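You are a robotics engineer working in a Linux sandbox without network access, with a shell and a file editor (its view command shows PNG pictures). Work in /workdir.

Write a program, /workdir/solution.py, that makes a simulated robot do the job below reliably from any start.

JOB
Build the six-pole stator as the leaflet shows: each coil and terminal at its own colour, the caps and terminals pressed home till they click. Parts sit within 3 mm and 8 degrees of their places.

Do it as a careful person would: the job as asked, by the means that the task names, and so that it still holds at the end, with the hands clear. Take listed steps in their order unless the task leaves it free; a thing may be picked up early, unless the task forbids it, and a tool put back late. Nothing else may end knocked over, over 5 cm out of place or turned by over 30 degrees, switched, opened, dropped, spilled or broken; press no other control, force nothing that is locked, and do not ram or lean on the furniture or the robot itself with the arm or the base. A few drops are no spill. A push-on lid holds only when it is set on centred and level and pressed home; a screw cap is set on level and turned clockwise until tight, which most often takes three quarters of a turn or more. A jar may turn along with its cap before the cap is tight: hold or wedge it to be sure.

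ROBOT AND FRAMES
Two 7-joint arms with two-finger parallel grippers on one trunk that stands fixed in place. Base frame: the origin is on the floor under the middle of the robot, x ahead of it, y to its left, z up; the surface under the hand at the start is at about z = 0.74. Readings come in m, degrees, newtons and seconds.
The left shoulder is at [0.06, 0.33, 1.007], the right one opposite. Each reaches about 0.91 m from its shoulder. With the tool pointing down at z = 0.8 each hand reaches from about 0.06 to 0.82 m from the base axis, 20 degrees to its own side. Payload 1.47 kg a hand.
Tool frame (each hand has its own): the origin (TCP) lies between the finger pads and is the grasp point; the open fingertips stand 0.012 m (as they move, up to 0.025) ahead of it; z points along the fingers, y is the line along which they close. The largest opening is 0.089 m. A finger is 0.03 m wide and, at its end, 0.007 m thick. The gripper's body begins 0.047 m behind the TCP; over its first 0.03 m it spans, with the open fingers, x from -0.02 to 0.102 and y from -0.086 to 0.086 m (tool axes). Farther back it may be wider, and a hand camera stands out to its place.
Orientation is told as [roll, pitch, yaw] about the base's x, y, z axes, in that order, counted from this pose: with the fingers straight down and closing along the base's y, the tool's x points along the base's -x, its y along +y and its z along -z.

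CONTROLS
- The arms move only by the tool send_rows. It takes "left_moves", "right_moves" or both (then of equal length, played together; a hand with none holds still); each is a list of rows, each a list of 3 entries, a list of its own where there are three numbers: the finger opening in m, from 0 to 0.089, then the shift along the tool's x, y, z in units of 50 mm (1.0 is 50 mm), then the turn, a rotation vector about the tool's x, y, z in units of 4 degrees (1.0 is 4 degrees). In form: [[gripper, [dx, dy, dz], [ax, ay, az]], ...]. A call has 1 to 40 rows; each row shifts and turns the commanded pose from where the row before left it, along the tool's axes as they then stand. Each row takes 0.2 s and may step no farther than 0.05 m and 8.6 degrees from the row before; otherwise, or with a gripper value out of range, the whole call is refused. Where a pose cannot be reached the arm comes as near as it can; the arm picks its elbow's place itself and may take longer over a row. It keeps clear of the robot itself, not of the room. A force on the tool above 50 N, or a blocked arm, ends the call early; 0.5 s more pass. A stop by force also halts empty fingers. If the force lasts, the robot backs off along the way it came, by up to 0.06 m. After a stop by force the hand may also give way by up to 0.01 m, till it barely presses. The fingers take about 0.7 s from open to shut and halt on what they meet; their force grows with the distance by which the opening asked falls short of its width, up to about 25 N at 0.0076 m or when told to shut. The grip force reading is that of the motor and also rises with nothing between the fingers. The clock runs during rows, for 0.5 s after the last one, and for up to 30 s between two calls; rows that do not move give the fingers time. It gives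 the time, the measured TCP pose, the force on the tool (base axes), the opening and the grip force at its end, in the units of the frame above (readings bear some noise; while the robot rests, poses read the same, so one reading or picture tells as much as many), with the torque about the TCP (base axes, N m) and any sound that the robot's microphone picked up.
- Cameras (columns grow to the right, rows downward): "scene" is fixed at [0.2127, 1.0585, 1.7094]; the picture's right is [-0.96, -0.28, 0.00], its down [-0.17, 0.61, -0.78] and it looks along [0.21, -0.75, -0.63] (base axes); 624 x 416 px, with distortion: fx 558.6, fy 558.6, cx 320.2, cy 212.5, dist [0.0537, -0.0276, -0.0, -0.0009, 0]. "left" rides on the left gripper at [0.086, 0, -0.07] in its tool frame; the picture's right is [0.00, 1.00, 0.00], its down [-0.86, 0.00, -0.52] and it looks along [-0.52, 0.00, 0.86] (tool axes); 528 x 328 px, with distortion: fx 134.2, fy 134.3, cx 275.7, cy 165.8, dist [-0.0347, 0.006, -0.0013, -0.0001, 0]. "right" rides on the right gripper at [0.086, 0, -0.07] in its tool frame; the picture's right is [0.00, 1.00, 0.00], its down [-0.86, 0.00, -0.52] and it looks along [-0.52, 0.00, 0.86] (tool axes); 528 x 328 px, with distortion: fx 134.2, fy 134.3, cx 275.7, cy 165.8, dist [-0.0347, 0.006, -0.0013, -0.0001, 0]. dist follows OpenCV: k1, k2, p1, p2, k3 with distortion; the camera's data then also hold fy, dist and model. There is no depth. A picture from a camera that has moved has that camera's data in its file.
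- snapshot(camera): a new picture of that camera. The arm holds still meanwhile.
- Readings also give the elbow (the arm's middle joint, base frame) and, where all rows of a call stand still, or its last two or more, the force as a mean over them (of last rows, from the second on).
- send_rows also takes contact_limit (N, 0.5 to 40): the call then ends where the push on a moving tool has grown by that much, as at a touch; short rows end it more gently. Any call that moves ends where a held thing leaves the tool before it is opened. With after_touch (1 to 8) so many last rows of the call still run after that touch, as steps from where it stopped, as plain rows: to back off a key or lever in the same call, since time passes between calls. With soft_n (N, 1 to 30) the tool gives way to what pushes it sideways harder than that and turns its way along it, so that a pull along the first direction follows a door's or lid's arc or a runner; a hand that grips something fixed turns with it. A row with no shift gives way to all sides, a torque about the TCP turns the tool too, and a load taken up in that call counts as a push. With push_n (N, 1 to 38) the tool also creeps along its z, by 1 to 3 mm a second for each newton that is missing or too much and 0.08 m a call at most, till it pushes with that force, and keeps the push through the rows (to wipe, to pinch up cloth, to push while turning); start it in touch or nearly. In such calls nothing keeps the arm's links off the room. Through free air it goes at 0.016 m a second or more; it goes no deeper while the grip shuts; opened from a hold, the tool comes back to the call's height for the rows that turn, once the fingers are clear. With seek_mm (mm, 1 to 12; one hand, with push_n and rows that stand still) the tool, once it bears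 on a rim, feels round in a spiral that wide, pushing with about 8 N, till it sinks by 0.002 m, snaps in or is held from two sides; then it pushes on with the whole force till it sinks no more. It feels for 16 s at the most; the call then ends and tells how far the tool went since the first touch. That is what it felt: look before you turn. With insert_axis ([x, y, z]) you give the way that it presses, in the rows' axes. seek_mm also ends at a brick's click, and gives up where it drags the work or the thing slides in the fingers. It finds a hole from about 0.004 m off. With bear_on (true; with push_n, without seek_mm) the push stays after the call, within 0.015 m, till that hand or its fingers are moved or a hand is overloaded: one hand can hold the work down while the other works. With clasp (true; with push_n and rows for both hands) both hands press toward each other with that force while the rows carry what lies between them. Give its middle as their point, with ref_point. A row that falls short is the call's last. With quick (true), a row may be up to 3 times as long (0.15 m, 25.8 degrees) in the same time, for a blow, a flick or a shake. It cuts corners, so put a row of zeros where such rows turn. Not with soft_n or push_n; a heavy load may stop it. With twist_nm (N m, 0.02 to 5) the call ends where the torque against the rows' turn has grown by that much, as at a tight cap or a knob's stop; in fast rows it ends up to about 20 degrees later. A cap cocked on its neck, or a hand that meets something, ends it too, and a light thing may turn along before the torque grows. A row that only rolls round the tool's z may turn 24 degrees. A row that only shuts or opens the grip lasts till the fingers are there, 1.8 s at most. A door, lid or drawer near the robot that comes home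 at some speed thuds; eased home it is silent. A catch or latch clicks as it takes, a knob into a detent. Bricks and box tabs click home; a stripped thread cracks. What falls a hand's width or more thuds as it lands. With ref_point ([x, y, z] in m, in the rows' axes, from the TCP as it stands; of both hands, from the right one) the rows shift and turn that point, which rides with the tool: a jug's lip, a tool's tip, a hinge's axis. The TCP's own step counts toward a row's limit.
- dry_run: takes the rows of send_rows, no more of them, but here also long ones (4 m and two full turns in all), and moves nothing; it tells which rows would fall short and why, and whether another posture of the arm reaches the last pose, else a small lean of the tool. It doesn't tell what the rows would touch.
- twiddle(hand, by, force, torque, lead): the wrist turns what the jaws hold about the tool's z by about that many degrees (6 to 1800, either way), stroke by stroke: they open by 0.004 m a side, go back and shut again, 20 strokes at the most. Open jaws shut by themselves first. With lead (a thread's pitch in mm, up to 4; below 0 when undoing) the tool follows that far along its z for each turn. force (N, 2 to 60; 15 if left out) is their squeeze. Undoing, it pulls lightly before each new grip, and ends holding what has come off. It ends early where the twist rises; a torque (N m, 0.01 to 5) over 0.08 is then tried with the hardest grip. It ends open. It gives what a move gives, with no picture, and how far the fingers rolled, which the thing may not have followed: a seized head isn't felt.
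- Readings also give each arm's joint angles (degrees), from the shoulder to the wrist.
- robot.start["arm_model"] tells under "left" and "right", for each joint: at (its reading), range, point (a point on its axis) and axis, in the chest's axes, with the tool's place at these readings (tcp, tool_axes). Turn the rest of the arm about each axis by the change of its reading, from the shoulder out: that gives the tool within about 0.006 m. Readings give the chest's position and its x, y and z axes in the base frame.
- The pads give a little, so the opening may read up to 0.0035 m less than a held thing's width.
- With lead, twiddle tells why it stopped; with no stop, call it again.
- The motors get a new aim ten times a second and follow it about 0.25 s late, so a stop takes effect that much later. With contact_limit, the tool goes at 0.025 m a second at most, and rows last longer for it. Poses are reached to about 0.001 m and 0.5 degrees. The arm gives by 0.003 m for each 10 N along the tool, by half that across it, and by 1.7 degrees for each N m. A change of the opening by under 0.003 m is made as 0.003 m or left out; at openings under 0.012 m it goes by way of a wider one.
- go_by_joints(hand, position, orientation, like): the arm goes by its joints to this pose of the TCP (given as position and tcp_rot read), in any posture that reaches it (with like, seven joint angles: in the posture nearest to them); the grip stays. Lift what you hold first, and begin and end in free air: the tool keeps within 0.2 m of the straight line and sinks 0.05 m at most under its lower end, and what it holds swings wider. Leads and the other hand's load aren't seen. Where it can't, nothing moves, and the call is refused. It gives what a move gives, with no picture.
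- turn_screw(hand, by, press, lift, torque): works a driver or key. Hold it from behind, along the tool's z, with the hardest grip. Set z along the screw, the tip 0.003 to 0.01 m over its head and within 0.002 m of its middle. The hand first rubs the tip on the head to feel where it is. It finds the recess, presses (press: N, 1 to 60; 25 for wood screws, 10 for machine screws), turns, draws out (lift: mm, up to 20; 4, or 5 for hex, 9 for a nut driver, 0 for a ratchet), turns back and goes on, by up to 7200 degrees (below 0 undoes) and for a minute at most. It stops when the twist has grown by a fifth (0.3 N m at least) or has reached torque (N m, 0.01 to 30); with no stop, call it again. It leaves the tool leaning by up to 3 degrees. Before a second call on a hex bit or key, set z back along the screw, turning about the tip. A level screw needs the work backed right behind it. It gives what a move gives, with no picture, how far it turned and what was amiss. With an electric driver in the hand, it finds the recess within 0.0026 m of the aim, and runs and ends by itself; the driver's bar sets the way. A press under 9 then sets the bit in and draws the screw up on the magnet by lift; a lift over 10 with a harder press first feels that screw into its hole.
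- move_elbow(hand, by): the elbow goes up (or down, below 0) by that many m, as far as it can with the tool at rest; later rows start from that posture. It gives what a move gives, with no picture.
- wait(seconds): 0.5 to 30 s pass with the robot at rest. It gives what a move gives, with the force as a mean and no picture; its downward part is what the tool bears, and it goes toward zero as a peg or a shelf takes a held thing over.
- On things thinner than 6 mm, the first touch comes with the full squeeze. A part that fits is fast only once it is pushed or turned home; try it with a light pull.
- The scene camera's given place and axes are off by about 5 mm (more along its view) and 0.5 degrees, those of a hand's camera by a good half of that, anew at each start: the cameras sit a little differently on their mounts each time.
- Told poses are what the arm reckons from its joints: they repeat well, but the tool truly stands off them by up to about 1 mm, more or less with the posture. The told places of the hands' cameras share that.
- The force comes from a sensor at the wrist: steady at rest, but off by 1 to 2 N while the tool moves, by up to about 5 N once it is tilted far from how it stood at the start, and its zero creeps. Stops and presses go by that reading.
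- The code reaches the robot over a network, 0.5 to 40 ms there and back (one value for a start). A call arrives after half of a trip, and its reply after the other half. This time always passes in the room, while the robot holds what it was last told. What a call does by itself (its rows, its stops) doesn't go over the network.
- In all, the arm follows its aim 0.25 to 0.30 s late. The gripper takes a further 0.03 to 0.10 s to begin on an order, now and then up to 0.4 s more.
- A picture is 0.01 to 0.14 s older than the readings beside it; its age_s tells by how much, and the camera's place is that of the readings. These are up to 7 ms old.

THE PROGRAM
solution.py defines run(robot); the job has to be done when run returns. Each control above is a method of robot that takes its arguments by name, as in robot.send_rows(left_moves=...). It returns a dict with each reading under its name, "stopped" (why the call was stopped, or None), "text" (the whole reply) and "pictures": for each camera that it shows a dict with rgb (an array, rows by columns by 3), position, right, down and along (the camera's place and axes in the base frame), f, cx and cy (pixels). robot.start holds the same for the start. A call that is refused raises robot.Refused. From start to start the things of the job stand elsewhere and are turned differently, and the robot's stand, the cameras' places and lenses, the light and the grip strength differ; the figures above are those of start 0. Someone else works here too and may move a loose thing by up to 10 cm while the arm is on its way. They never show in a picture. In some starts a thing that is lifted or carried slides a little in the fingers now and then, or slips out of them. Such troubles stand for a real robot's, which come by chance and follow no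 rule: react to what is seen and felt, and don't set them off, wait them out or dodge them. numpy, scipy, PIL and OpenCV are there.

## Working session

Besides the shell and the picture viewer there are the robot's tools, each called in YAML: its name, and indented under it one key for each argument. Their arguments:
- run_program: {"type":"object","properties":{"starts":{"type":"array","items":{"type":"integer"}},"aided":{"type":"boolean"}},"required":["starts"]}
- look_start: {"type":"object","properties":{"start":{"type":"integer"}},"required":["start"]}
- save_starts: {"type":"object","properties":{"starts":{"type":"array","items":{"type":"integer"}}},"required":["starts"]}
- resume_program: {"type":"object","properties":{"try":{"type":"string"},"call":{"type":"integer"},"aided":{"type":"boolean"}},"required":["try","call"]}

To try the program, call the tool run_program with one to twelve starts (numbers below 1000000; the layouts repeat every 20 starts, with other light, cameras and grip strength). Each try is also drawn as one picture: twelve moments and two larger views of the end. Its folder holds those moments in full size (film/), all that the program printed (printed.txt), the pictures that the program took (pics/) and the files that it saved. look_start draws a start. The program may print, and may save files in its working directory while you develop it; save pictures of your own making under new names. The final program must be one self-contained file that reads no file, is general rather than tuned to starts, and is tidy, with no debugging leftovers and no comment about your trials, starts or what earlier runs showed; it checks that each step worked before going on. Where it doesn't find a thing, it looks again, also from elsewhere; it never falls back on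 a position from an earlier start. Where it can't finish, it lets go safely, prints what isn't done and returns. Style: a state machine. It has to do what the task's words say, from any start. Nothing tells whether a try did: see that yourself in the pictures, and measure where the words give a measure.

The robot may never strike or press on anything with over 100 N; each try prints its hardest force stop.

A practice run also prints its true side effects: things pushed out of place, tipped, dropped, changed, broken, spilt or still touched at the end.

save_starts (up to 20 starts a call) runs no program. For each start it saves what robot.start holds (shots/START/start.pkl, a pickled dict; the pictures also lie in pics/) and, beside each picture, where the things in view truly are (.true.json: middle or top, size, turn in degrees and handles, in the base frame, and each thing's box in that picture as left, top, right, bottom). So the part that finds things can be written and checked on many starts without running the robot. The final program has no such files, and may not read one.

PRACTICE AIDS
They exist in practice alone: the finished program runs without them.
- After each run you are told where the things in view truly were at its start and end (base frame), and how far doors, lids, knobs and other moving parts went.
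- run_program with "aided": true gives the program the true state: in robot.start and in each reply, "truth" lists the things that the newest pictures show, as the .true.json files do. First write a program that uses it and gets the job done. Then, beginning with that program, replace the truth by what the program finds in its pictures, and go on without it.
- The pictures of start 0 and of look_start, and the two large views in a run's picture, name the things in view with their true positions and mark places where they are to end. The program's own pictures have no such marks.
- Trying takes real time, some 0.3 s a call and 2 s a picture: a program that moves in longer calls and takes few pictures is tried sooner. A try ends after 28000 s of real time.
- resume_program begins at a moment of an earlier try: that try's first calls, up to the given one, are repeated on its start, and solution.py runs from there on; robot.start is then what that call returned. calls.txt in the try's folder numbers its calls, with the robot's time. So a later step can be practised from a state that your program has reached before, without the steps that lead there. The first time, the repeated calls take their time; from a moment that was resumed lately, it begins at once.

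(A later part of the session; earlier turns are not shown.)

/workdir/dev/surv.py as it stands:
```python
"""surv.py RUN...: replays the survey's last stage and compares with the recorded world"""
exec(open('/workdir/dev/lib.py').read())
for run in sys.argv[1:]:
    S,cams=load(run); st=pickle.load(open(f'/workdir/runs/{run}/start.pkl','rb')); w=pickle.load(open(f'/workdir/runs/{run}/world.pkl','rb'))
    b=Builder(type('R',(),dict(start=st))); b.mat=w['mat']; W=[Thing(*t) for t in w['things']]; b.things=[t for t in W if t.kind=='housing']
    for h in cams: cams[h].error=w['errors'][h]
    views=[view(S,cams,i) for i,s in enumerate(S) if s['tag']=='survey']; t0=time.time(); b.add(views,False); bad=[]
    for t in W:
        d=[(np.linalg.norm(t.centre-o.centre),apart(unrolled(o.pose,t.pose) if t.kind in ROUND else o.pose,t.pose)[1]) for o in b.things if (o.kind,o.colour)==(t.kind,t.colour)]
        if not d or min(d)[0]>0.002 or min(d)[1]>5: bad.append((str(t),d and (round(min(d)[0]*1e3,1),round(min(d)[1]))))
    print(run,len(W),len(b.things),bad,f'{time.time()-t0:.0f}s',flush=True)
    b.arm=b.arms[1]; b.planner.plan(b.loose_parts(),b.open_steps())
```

```bash
cd /workdir; cat src/c_shapes.py src/f_plan.py
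```

```text
# ------------------------------------------------------------------ what the things look like

# Tints are (red - green, blue - green), in logarithms relative to the mat. Each colour is a line between
# two tints, how far from that line it may lie, and its range of brightness.
COLOURS = {
    'mat': ((0, 0), (0.02, -0.01), 0.1, -0.8, 0.4),
    'dark': ((0.08, -0.05), (0.35, -0.2), 0.17, -4, -0.45),
    'grey': ((0.16, -0.11), (0.28, -0.22), 0.09, -1.5, 0.7),
    'white': ((0.17, -0.15), (0.27, -0.23), 0.09, -0.15, 2),
    'cream': ((0.25, -0.38), (0.32, -0.58), 0.11, -0.7, 1),
    'wood': ((0.43, -0.43), (0.52, -0.6), 0.11, -0.9, 0.7),
    'brass': ((0.27, -0.42), (0.45, -1.2), 0.22, -1.1, 1),
    'track': ((0.45, -0.33), (0.75, -0.56), 0.14, -1, 0.8),
    'wire': ((0.6, -0.2), (1.15, -0.35), 0.26, -2, 0),
    'red': ((0.85, -0.23), (2.5, -0.3), 0.27, -2.2, 0.4),
    'green': ((-0.15, -0.48), (-1, -0.95), 0.22, -1.7, 0.5),
    'yellow': ((0.4, -0.9), (0.5, -2.5), 0.22, -1.3, 0.9),
}

# A convex solid in mm. `crisp`: its edges show in pictures. `upper`: the top's outline, if it tapers.
Prism = namedtuple('Prism', 'colour outline bottom top crisp upper', defaults=(True, None))


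class Shape:
    """A rigid form made of prisms, with lines (outline, height) drawn on it."""

    def __init__(self, prisms, lines=(), spacing=2.0):
        self.hulls, self.planes, self.colours = [], [], [list(COLOURS).index(p.colour) for p in prisms]
        edges, triangles, owners = [], [], []
        for number, prism in enumerate(prisms):
            low = np.insert(np.array(prism.outline, float), 2, prism.bottom, axis=1) * MM
            high = np.insert(np.array(prism.outline if prism.upper is None else prism.upper, float), 2, prism.top, axis=1) * MM
            next_low, next_high = np.roll(low, -1, 0), np.roll(high, -1, 0)
            side, up = unit(np.cross(next_low - low, high - low)), np.tile(UP, (len(low), 1))
            self.hulls.append(np.r_[low, high])
            self.planes.append(np.r_[np.c_[side, -(side * low).sum(1)], [[*UP, -high[0, 2]], [*-UP, low[0, 2]]]])
            triangles += [*zip(low, next_low, high), *zip(next_low, next_high, high),
                          *((high.mean(0), a, b) for a, b in zip(high, next_high)),
                          *((low.mean(0), b, a) for a, b in zip(low, next_low))]
            owners += [number] * 4 * len(low)
            if prism.crisp:
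                edges += [*zip(low, next_low, side, -up), *zip(high, next_high, side, up),
                          *zip(low, high, side, np.roll(side, 1, 0))]
        for outline, height in lines:
            points = np.insert(np.array(outline, float), 2, height, axis=1) * MM
            edges += [(a, b, UP, UP) for a, b in zip(points, points[1:])]
        self.corners = np.concatenate(self.hulls)
        self.centre = (self.corners.min(0) + self.corners.max(0)) / 2
        self.radius = np.linalg.norm(self.corners - self.centre, axis=1).max()
        self.sample_faces(np.array(triangles), np.array(self.colours)[owners], spacing * MM)
        if edges:
            self.sample_edges(np.array(edges), max(1.2, spacing / 2) * MM)

    def sample_faces(self, triangles, colours, spacing):
        spans = triangles[:, 1:] - triangles[:, :1]
        normals = np.cross(spans[:, 0], spans[:, 1])
        areas = np.cumsum(np.linalg.norm(normals, axis=1) / 2)
        which = np.searchsorted(areas, np.arange(spacing ** 2 / 2, areas[-1], spacing ** 2))
        shares = np.arange(len(which))[:, None] * [0.75488, 0.56984] % 1
        shares = np.where(shares.sum(1, keepdims=True) > 1, 1 - shares, shares)
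        points, normals = triangles[which, 0] + (spans[which] * shares[..., None]).sum(1), unit(normals[which])
        bare = self.gap(points + 0.1 * MM * normals) > 0
        self.points, self.normals, self.paint, self.patch = points[bare], normals[bare], colours[which][bare], spacing ** 2

    def sample_edges(self, edges, spacing):
        lengths = np.linalg.norm(edges[:, 1] - edges[:, 0], axis=1)
        counts = np.maximum(1, ((lengths - 1.6 * MM) / spacing).astype(int) + 1)
        start, end, first, second = np.repeat(edges, counts, 0).transpose(1, 0, 2)
        along = np.concatenate([np.arange(count) - (count - 1) / 2 for count in counts])[:, None] * spacing
        self.edge_ways, self.edge_faces = unit(end - start), np.stack([first, second], 1)
        self.edge_points = (start + end) / 2 + along * self.edge_ways
        bend = (first * second).sum(1)
        self.edge_sharp = (bend < 0.9) | (bend > 0.99999)

    def gap(self, points):
        """About how far each point is from the form; below zero inside."""
        return np.min([(planes[:, :3] @ points.T + planes[:, 3:]).max(0) for planes in self.planes], axis=0)

    def entry(self, eye, rays):
        """How far each ray from the eye goes till it meets the form, and which colour it meets."""
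        depths, colours = np.full(len(rays), np.inf), np.zeros(len(rays), int)
        for hull, planes, colour in zip(self.hulls, self.planes, self.colours):
            near = within_ball(rays, hull.mean(0) - eye, np.linalg.norm(hull - hull.mean(0), axis=1).max())
            rates = planes[:, :3] @ rays[near].T + 1e-12
            steps = -(planes[:, :3] @ eye + planes[:, 3] + 2e-5)[:, None] / rates
            enter, leave = np.where(rates < 0, steps, 0).max(0), np.where(rates > 0, steps, np.inf).min(0)
            hit = (enter > 0) & (enter < leave) & (enter < depths[near])
            depths[near[hit]], colours[near[hit]] = enter[hit], colour
        return depths, colours

    def edges_seen_from(self, eye):
        sight = self.edge_points - eye
        facing = ((self.edge_faces * sight[:, None]).sum(2) < 0).sum(1)
        shown = np.flatnonzero((facing == 1) | ((facing == 2) & self.edge_sharp))
        return shown[self.entry(eye, unit(sight[shown]))[0] > np.linalg.norm(sight[shown], axis=1) - 0.3 * MM]


def unit(vectors):
    return vectors / np.linalg.norm(vectors, axis=-1, keepdims=True)


def within_ball(rays, way, radius):
    """The numbers of the rays that pass through a ball."""
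    slack = way @ way - radius ** 2
    return np.flatnonzero(rays @ way > np.sqrt(slack)) if slack > 0 else np.arange(len(rays))


def box(x0, x1, y0, y1=None):
    y0, y1 = (-y0, y0) if y1 is None else sorted((y0, y1))
    return [(x0, y0), (x1, y0), (x1, y1), (x0, y1)]


def arc(radius, first, last, count):
    angles = np.radians(np.linspace(first, last, count))
    return radius * np.c_[np.cos(angles), np.sin(angles)]


def disc(radius, centre=(0, 0), count=24):
    return arc(radius, 0, 360, count + 1)[:-1] + centre


def turned(outline, degrees):
    return np.array(outline, float) @ turn('z', degrees)[:2, :2].T


def closed(outline):
    return np.r_[outline, outline[:1]]


def sector(inner, outer, first, last):
    return np.r_[arc(outer, first, last, 3), arc(inner, last, first, 2)]


MARKS = {30: 'red', 90: 'yellow', 150: 'green', 210: 'red', 270: 'yellow', 330: 'green'}
SOCKETS = {210: 'red', 180: 'green', 150: 'yellow'}
STUDS = (0, 112, -112)


def housing_shape():
    prisms, lines = [], [(arc(28, 0, 360, 49), 6)]
    cheek = np.array([(59.1, 4.9), (81.2, 13), (79.4, 21.6), (76.6, 30), (59.1, 23.2)])
    for angle, colour in MARKS.items():
        walls = (cheek, cheek[::-1] * (1, -1), [(67.3, -7.9), (81.2, -13), (82.3, 0), (81.2, 13), (67.3, 7.9)],
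                 turned([(62.8, -9.4), (81.4, -12.3), (82.3, 0), (81.4, 12.3), (62.8, 9.4)], 30))
        prisms += [Prism('grey', turned(wall, angle), 0, 51.15, False) for wall in walls]
        prisms += [Prism('grey', sector(28.5, 68, angle + a, angle + a + 30), 0, 5.95, False) for a in (0, 30)]
        prisms.append(Prism(colour, sector(68.3, 82.3, angle - 9, angle + 9), 51, 51.25, False))
        lines.append((closed(np.r_[arc(67.75, angle - 9, angle + 9, 5), arc(82.4, angle + 9, angle - 9, 5)]), 51.25))
        lines += [(arc(radius, angle + 11, angle + 49, 10), 51.2) for radius in (73.4, 82.3)]
        lines += [(turned([(67.3, 7.9 * s), (59.1, 4.9 * s), (59.1, 15 * s)], angle), 51.2) for s in (1, -1)]
    for angle in STUDS:
        place = turned((76, 0), angle)
        prisms += [Prism('grey', disc(5.5, place), 51.2, 75), Prism('grey', disc(2.5, place), 75, 90.5)]
    return Shape(prisms, lines, 4)


def coil_shape(colour):
    return Shape([Prism(colour, box(-7.9, 7.9, 9.8), 53.4, 68),
                  Prism('dark', box(10, 11.5, 17), 0, 54.4), Prism('dark', box(-11.5, -10, 17), 0, 54.4),
                  Prism('grey', [(-17, -14), (-11.5, -17), (-11.5, 17), (-17, 14)], 11, 45),
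                  Prism('grey', [(11.5, -4.6), (19.9, -7.6), (19.9, 7.6), (11.5, 4.6)], 11, 45),
                  Prism('wire', box(-10, 10, 15.5), 4, 50.4, False), Prism('wire', box(-10, 10, 12), 1, 53.9, False)])


def wedge_shape():
    return Shape([Prism('cream', box(-6.9, 6.9, 3.8), 54, 67.5),
                  Prism('cream', [(-11.2, -3.75), (6.25, -13.8), (9, -9.2), (9, 9.2), (6.25, 13.8), (-11.2, 3.75)], 0, 54)])


def ring_shape():
    prisms = [Prism('dark', sector(44.5, 62, a, a + 20), 0, 9, False) for a in range(-170, 190, 20)]
    prisms += [Prism('track', sector(46.5, 59.8, a, a + 20), 9, 9.4, False) for a in range(-130, 130, 20)]
    prisms += [Prism(colour, disc(8.6, turned((52.9, 0), angle)), 9, 14) for angle, colour in SOCKETS.items()]
    lines = [(arc(radius + side, -130, 130, 60), 9.4) for radius in (47.4, 52.9, 58.4) for side in (-1.4, 1.4)]
    ear = np.r_[[(62, -8.2)], arc(8.2, -90, 90, 9) + (76, 0), [(62, 8.2)]]
    for angle in STUDS:
        prisms.append(Prism('dark', turned(ear, angle), 0, 9, False))
        lines += [(turned(ear, angle), 9), (turned(closed(disc(3.2, (76, 0), 12)), angle), 9)]
    return Shape(prisms, lines, 3)


def cap_shape():
    return Shape([Prism('white', disc(7.5), 0, 13), Prism('white', disc(7.5), 13, 15, upper=disc(5.6)),
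                  Prism('dark', disc(2.7, count=8), -0.05, 1, False)], spacing=1.3)


def terminal_shape(colour):
    return Shape([Prism('brass', disc(2.4, count=16), 0, 12), Prism(colour, disc(7), 12, 32),
                  Prism('brass', disc(3.5, count=16), 32, 37)], spacing=1.3)


HOLES = (-42, 0, 42)


def block_shape():
    tabs = [Prism('grey', box(-11, 11, 60 * s, 82 * s), 0, 4, False) for s in (1, -1)]
    return Shape([Prism('wood', box(-14, 14, 60), 0, 18)] + tabs, [(closed(disc(3, (0, y), 12)), 18) for y in HOLES], 3)


def leaflet_shape():
    return Shape([Prism('white', box(0, 190, 212), 0, 262, False, box(136, 138, 212))], spacing=12)


@functools.lru_cache(maxsize=None)
def hand_shape(opening):
    """The gripper with its camera and wrist, in the tool's frame, for an opening in mm."""
    half, tip = opening / 2, tip_ahead(opening * MM) / MM
    prisms = [Prism('white', box(-30, 30, 62), -120, -47, False), Prism('white', box(30, 114, 30), -115, -47, False),
              Prism('white', disc(48, count=8), -100, -77, False), Prism('white', disc(55, count=8), -300, -100, False),
              Prism('dark', box(-62, -30, 25), -150, -75, False)]
    for s in (1, -1):
        prisms += [Prism('dark', box(-15, 15, s * half, s * (half + 7.2)), tip - 40, tip, False),
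                   Prism('dark', box(-8, 8, s * half, s * (half + 14)), tip - 40, tip - 11, False),
                   Prism('dark', box(-12, 12, s * half, s * (half + 18)), tip - 53, tip - 39, False),
                   Prism('dark', box(-14, 14, s * half, s * (half + 36)), -77, tip - 50, False)]
    return Shape(prisms, spacing=18)


# ------------------------------------------------------------------ planning

Step = namedtuple('Step', 'kind colour angle')
ORDER = ([[Step('coil', colour, angle) for angle in MARKS if MARKS[angle] == colour] for colour in ('yellow', 'green', 'red')]
         + [[Step('wedge', '', angle) for angle in range(0, 360, 60)], [Step('ring', '', 0)], [Step('cap', '', angle) for angle in STUDS]]
         + [[Step('terminal', colour, angle)] for angle, colour in SOCKETS.items()])

# In mm. A part's seat lies at `radius` and `height` on its `base`, and the hand needs `room` there. From `hover`
# above the seat the part is lowered to `mouth`, `wide` further outward, where the way in is widest. It then
# moves to `snug` outward and goes on down to `lowest`. It has gone in once it is less than `inside` above its seat.
Seat = namedtuple('Seat', 'base radius height room hover mouth wide snug lowest inside')
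SEATS = {
    'coil': Seat('housing', 47.2, 6, -1, 53, 40, -2.3, 0.3, -2, 24),
    'wedge': Seat('housing', 53.1, 6, -2.5, 75, 51, 1.8, -0.6, 13, 33),
    'ring': Seat('housing', 0, 75, 0, 24, 19, 0, 0, -2, 7),
    'cap': Seat('housing', 76, 84, 0, 15, 10, 0, 0, -2, 3.3),
    'terminal': Seat('ring', 52.9, 2, 2.5, 20, 15, 0, 0, -2, 7.5),
}

STEEPEST = 66

# The tool's pose in the part's frame, the width between the pads, and how unwelcome the grasp is.
Grasp = namedtuple('Grasp', 'tool width cost')
# One transfer: to the seat of `step`, or without a step to a place on the mat.
Move = namedtuple('Move', 'arm part grasp opening goal step cost')


def seat_pose(step, base):
    seat = SEATS[step.kind]
    return base.pose @ turn('z', step.angle) @ shift(seat.radius * MM, 0, seat.height * MM)


def lean_of(tool):
    return np.degrees(np.arccos(np.clip(-tool[2, 2], -1, 1)))


def pinches(point, azimuth, width, bite, leans=(), cost=0):
    """Grasps around a point (mm) that close across the part: from its top, and leaning by the given angles.

    The fingertips reach `bite` past the point. They may also take it with a corner of their pads.
    """
    angles = sorted({lean * s for lean in leans for s in (1, -1)} - {0})
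    holds = [(0, 0, bite)] + [(0, aside, bite) for aside in (10.8, -10.8) if 0 in leans]
    holds += [(lean, aside, 4.2 if aside else bite) for lean in angles for aside in (0, 10.8, -10.8)]
    frame = shift(*np.array(point) * MM) @ turn('z', azimuth)
    return [Grasp(frame @ turn('y', lean) @ DOWN @ shift(aside * MM, 0, reach * MM - tip_ahead(width * MM)),
                  width * MM, cost + abs(lean) / 20 + (0.3 if lean else 2) * bool(aside)) for lean, aside, reach in holds]


def end_pinches(part, height, widths):
    """Grasps that close along a lying part, in its line or level. `widths`: by the angle to its axis, seen from above."""
    azimuth, tilt = heading(part.pose[2, :2]), np.degrees(np.arccos(np.clip(part.pose[2, 2], -1, 1)))
    frames = [shift(z=height * MM) @ turn('z', azimuth) @ turn('y', angle) @ DOWN
              for angle in ((90, tilt) if 4 < abs(tilt - 90) < 25 else (90,))]
    holds = [(0, aside) for aside in (0, 6, -6, 10.5, -10.5)] + list(itertools.product((20, -20, 40, -40), (10.5, -10.5)))
    return [Grasp(frame @ turn('z', side + skew) @ turn('y', lean) @ shift(aside * MM, 0, 4.6 * MM - tip_ahead(width * MM)),
                  width * MM, 5 + (abs(aside) + abs(lean)) / 20 + 2 * bool(skew))
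            for frame in frames for skew, width in widths.items() for side in (90, -90) for lean, aside in holds]
< truncated lines 279-306 >
... 4)
        return [grasp for azimuth, width, cost in faces for grasp in pinches(point, azimuth, width, bite, (15, 30, 45), cost)]
    grasps, points = end_pinches(part, 34, {0: 68}), part.shape.points / MM
    for height, cost in {'coil': ((30, 1), (42, 1.5), (16, 2), (63, 4)), 'wedge': ((62, 1), (65, 1.5), (42, 3), (12, 3))}[kind]:
        for azimuth in (level, level + 180, 0, 90, 180, 270):
            across = turned(points[np.abs(points[:, 2] - height) < 6, :2], -azimuth)[:, 1]
            middle = turned((0, (across.min() + across.max()) / 2), azimuth)
            skew = abs(np.sin(np.radians(2 * azimuth)))
            grasps += pinches((*middle, height), azimuth, np.ptp(across), 5, leans, cost + skew)
    return [grasp for grasp in grasps if bites(grasp, part.shape.points)]


def points_of(things):
    return np.concatenate([np.zeros((0, 3))] + [apply(thing.pose, thing.shape.points[::2]) for thing in things])


def clearance(tool, opening, points):
    """How far the hand stays from the points."""
    local = apply(inverse(tool), points)
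    local = local[(local[:, 2] < 0.035) & (np.abs(local[:, 0]) < 0.12) & (np.abs(local[:, 1]) < 0.1)]
    return hand_shape(round(opening / MM)).gap(local).min() if len(local) else 1.0


def backed(tool, by):
    return tool @ shift(z=-by)


class Planner:
    """Chooses arm, grasp and goal for a part, clear of the other things. `setbacks`: (arm, pose, cost) of what went wrong."""

    def __init__(self, arms, things, mat, working, setbacks):
        self.arms, self.things, self.mat, self.working, self.setbacks = arms, things, mat, working, setbacks
        self.leaflets = [thing for thing in things if thing.kind == 'leaflet']

    def one(self, kind):
        return next(thing for thing in self.things if thing.kind == kind)

    def off_leaflet(self, tool, corners, margin=0.012):
        return all(leaflet.shape.gap(apply(inverse(leaflet.pose) @ tool, corners)).min() > margin for leaflet in self.leaflets)

    def room(self, tool, opening, points):
        """The hand's clearance; below zero where it meets the table or the leaflet."""
        corners = hand_shape(round(opening / MM)).corners
        if apply(tool, corners)[:, 2].min() < TABLE + MM or not self.off_leaflet(tool, corners):
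            return -1.0
        return clearance(tool, opening, points)

    def strain(self, arm, tool):
        """How awkward it is for the arm to work at this pose and to rise from it; infinite if it can't."""
        chain, wrist = arm.chain, wrist_of(tool)
        if any(np.linalg.norm((wrist - other.chain.shoulder)[:2]) < (0.18 if other is arm else 0.3) for other in self.arms):
            return np.inf
        joints, away = chain.solve(tool), backed(tool, 0.04)
        above = raised(away, max(0.06, TABLE + 0.16 - away[2, 3]))
        higher = [None] if joints is None else [chain.follow(joints, pose) for pose in (away, above)]
        if any(posture is None or not chain.allows(posture) for posture in higher):
            return np.inf
        stretch = max(0, 55 - np.degrees(min(posture[3] for posture in higher))) / 15
        crossing = 12 * max(0, -chain.outward * min(wrist[1], tool[1, 3], key=lambda y: chain.outward * y) - 0.1)
        failures = sum(cost for failed, pose, cost in self.setbacks if failed is arm and all(np.less(apart(pose, tool), (0.02, 20))))
        return abs(np.degrees(joints[2])) / 30 + stretch + crossing + failures

    def takings(self, part, grasp, points):
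        """For each arm that can take the part so: the opening to come down with, and the cost."""
        tool = part.pose @ grasp.tool
        if clearance(grasp.tool, grasp.width + 2 * MM, part.shape.points) < 0:
            return []
        for play, cost in ((14 * MM, 0), (7 * MM, 0.7)):
            room = min(self.room(pose, grasp.width + play, points) for pose in (tool, backed(tool, 0.02), backed(tool, 0.04)))
            if room > 1.5 * MM:
                cost += max(0, 6 - room / MM) / 3
                costs = {arm: cost + self.strain(arm, tool) + 0.7 * (arm is not self.working) for arm in self.arms}
                return [(arm, grasp.width + play, cost) for arm, cost in costs.items() if cost < np.inf]
        return []

    def moves(self, part, goals, limit=30):
        """Yields the best move of the part to each goal, cheapest first. Goals are (pose, step, cost)."""
        points = points_of([thing for thing in self.things if thing is not part])
        grasps, options = grasps_for(part), []
        for g, grasp in enumerate(grasps):
            lean = lean_of(part.pose @ grasp.tool)
            for n, (goal, step, cost) in enumerate(goals if lean < STEEPEST else []):
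                ends = np.array([lean, lean_of(goal @ grasp.tool)])
                if ends[1] < STEEPEST and not (step and grasp.cost > 0.7 and part.kind in ('coil', 'wedge')):
                    options.append((cost + grasp.cost + ends @ ends / 40 ** 2, g, n))
        takings, ready, given = {}, [], set()
        for cost, g, n in sorted(option for option in options if option[0] < limit) + [(limit, None, None)]:
            while ready and ready[0][0] < cost + 0.05:
                *_, goal, move = heapq.heappop(ready)
                if goal not in given:
                    given.add(goal)
                    yield move
            if g is None or n in given:
                continue
            if g not in takings:
                takings[g] = self.takings(part, grasps[g], points)
            (goal, step, _), grasp = goals[n], grasps[g]
            tool = raised(goal, max(2, SEATS[part.kind].lowest) * MM if step else 0) @ grasp.tool
            room = self.room(tool, grasp.width + (4 if step else 10) * MM, points) / MM if takings[g] else -np.inf
            if room > (SEATS[part.kind].room if step else 4):
                cost += max(0, 6 - room) / 2 if part.kind in ROUND else 0
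                for arm, opening, taking in takings[g]:
                    total = cost + taking + self.strain(arm, tool)
                    heapq.heappush(ready, (total, g, arm.side, n, Move(arm, part, grasp, opening, goal, step, total)))

    def seats_for(self, steps):
        azimuths = range(0, 360, 15 if steps[0].kind == 'terminal' else 30) if steps[0].kind in ROUND else (0,)
        return [(seat_pose(step, self.one(SEATS[step.kind].base)) @ turn('z', azimuth), step, 0) for step in steps for azimuth in azimuths]

    def free_spots(self, part):
        """Places on the mat with much room around them, not far from the part and the housing."""
        points = points_of([thing for thing in self.things if thing is not part])[::3, :2]
        lows, highs = np.maximum(self.mat[0] + 0.07, (0.3, -0.5)), np.minimum(self.mat[1] - 0.07, (0.7, 0.5))
        grid = np.stack(np.meshgrid(*(np.arange(low, high, 0.02) for low, high in zip(lows, highs))), -1).reshape(-1, 2)
        room = spatial.cKDTree(points).query(grid)[0] - part.shape.radius
        far = sum(np.linalg.norm(grid - thing.centre[:2], axis=1) for thing in (part, self.one('housing')))
        far += 4 * np.maximum(0, np.min([np.linalg.norm(grid - arm.chain.shoulder[:2], axis=1) for arm in self.arms], axis=0) - 0.52)
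        spots = []
        for i in np.argsort(0.08 * far - np.minimum(room, 0.06)):
            if room[i] > 0.008 and all(np.linalg.norm(grid[i] - spot) > 0.09 for spot in spots) and self.on_open_mat(grid[i]):
                spots.append(grid[i])
        return spots[:6]

    def on_open_mat(self, spot):
        return self.off_leaflet(np.eye(4), np.array([[*spot, TABLE + MM]]), 0.05)

    def rests(self, part, attitudes):
        """Goals on free spots of the mat: in the part's usual attitude, and in the given ones."""
        goals, spots = [], self.free_spots(part)
        for attitude, cost in [(LOOKS[part.kind].usual[0], 0)] + [(attitude, 4) for attitude in attitudes]:
            rest = resting(part.shape, attitude)
            rest = shift(*-apply(rest, part.shape.centre)[:2]) @ rest
            if part.kind in ROUND and abs(rest[2, 2]) < 0.5 and abs(part.pose[2, 2]) < 0.96:
                rest = rest @ turn('z', 180 - heading(part.pose[2, :2]))
            goals += [(shift(*spot) @ roll @ rest, None, cost + 0.4 * rank)
                      for rank, spot in enumerate(spots) for roll in rolls(*range(0, 360, 30))]
        return goals

    def way(self, part, seats, stops):
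        """The first move on the part's way to a seat with so many stops on the mat, at the whole way's cost; or None."""
        if not stops:
            return next(self.moves(part, seats, 12), None) if is_square(part.pose) else None
        ways, attitudes = [], LOOKS[part.kind].fallen if stops > 1 else [LYING] if part.kind == 'cap' else []
        for move in itertools.islice(self.moves(part, self.rests(part, attitudes)), 40 if stops == 1 else 12):
            then = Planner(self.arms, [thing for thing in self.things if thing is not part], self.mat, move.arm, self.setbacks)
            onward = then.way(Thing(part.kind, part.colour, move.goal), seats, stops - 1)
            ways += [move._replace(cost=move.cost + onward.cost)] if onward else []
            if len(ways) >= (10 if stops == 1 else 1):
                break
        return min(ways, key=lambda move: move.cost, default=None)

    def clearing(self, thing, loose, reach):
        """A move that takes a loose part from within reach of the thing to farther away, or None."""
        def distance(place):
            return np.linalg.norm((place - thing.centre)[:2])
        for part in sorted(loose, key=lambda part: distance(part.centre)):
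            if part is not thing and distance(part.centre) < reach:
                goals = self.rests(part, LOOKS[part.kind].fallen)
                goals = [goal for goal in goals if distance(apply(goal[0], part.shape.centre)) > reach + 0.02]
                if move := next(self.moves(part, goals), None):
                    return move
        return None

    def tipping(self, part):
        """For an upturned cap: a move that sets it down aslant, so that it falls on its side, or else one to the open mat."""
        tilts = (120, 180) if part.kind == 'cap' and part.pose[2, 2] < -0.9 else ()
        return next((move for tilt in tilts for move in self.moves(part, self.rests(part, [turn('y', tilt)]))), None)

    def plan(self, loose, steps):
        """The next move toward one of the steps, or None. What lies on the housing comes off it first."""
        housing, seats = self.one('housing'), self.seats_for(steps)
        parts = [part for part in loose if (part.kind, part.colour) == (steps[0].kind, steps[0].colour)]
        parts.sort(key=lambda part: np.linalg.norm(part.centre - housing.centre))
        move = self.clearing(housing, loose, 0.085)
        for stops in range(3):
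            ways = [] if move else [way for part in parts if (way := self.way(part, seats, stops))]
            move = move or min(ways, key=lambda way: round(2 * way.cost), default=None)
        for part in parts:
            move = move or self.tipping(part) or self.clearing(part, loose, 0.11)
        return move

    def pressing(self, point):
        """The arm and the pose that put the shut fingertips on a point from above."""
        points, options = points_of(self.things), []
        for lean, azimuth in itertools.product((0, 12), range(0, 360, 30)):
            tool = shift(*point) @ turn('z', azimuth) @ turn('x', lean) @ DOWN @ shift(z=-tip_ahead(0))
            room = self.room(tool, 0, points[np.linalg.norm(points[:, :2] - point[:2], axis=1) > 9 * MM])
            options += [(lean / 4 + self.strain(arm, tool) + max(0, 3 - room / MM) / 2 + 3 * (arm is not self.working)
                         + apart(arm.aim, tool)[1] / 300, arm, tool) for arm in self.arms]
        return min(options, key=lambda option: option[0])[1:]

    def within_reach(self, arm, tool):
        """The pose, drawn toward easy reach and away from the leaflet as far as need be."""
        corners = hand_shape(round(OPEN / MM)).corners
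        home = arm.chain.shoulder[:2] * (1, 0.5) + (0.34, 0)
        for share in np.linspace(0, 1, 21):
            pose = shift(*(home - tool[:2, 3]) * share) @ tool
            if self.off_leaflet(pose, corners, 0.025) and arm.chain.solve(pose) is not None:
                return pose
        return pose

    def ground_under(self, points, margin):
        """The height of the highest thing within the margin of each point."""
        def cells(places):
            return tuple(np.clip((places[..., :2] + (0, 0.75)) // 0.005, 0, 299).astype(int).T)
        tops, heights = points_of([thing for thing in self.things if thing.kind != 'leaflet']), np.full((300, 300), TABLE)
        np.maximum.at(heights, cells(tops), tops[:, 2])
        size = 2 * round(margin / 0.005) + 1
        return cv2.dilate(heights, cv2.getStructuringElement(cv2.MORPH_ELLIPSE, (size, size)))[cells(points)].T

    def lifted(self, path, body, loaded):
        """The path at a safe height. A load goes low where it can, so that it wouldn't fall far."""
        points = np.array([apply(pose, body) for pose in path])
        ground = self.ground_under(points, 0.025) if loaded else np.maximum(self.ground_under(points, 0.06), TABLE + 0.07)
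        needs = np.array([pose[2, 3] for pose in path]) + (ground + 0.016 - points[..., 2]).max(1)
        lowest = np.linspace(path[0][2, 3], path[-1][2, 3], len(path))
        lowest[1:-1] *= not loaded
        needs = np.maximum(ndimage.maximum_filter1d(needs, 3), lowest)
        heights = np.minimum(np.maximum.accumulate(needs), np.maximum.accumulate(needs[::-1])[::-1])
        return [at_height(pose, height) for pose, height in zip(path, heights)]

    def route(self, arm, goal, load=None):
        """Poses that lead the hand over all things to the goal. `load`: the corners of what it holds."""
        hand = hand_shape(round(max(arm.opening, arm.width) / MM))
        body = np.concatenate([hand.corners, hand.points] + ([] if load is None else [load]))
        joints, shares = arm.chain.solve(goal), np.linspace(0, 1, 13)
        turns = [between(arm.aim, goal, share) if joints is None or share in (0, 1)
                 else arm.chain.forward(arm.joints + (joints - arm.joints) * share)[0] for share in shares]
        for pull in (0, 0.05, 0.1, 0.16, 0.24, 0.32):
            ends = [wrist_of(pose) - (min(pull, max(0, pose[0, 3] - 0.35)), 0, 0) for pose in (arm.aim, goal)]
            path = [arm.aim] + [shift(*ends[0] + (ends[1] - ends[0]) * share - wrist_of(pose)) @ pose
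                                for share, pose in zip(shares, turns)] + [goal]
            path = [arm.aim] + [pose for a, b in zip(path, path[1:]) for pose in steps_to(a, b, 0.03, 7.5)]
            path = self.lifted(path, body, load is not None)
            if all(self.off_leaflet(pose, body, 0.01) for pose in path[2:-2]):
                break
        return path + [goal]
```

```bash
cd /workdir; python3 dev/surv.py 022_start185 2>&1 | tail -3
```

```text
022_start185 22 22 [] 26s
```

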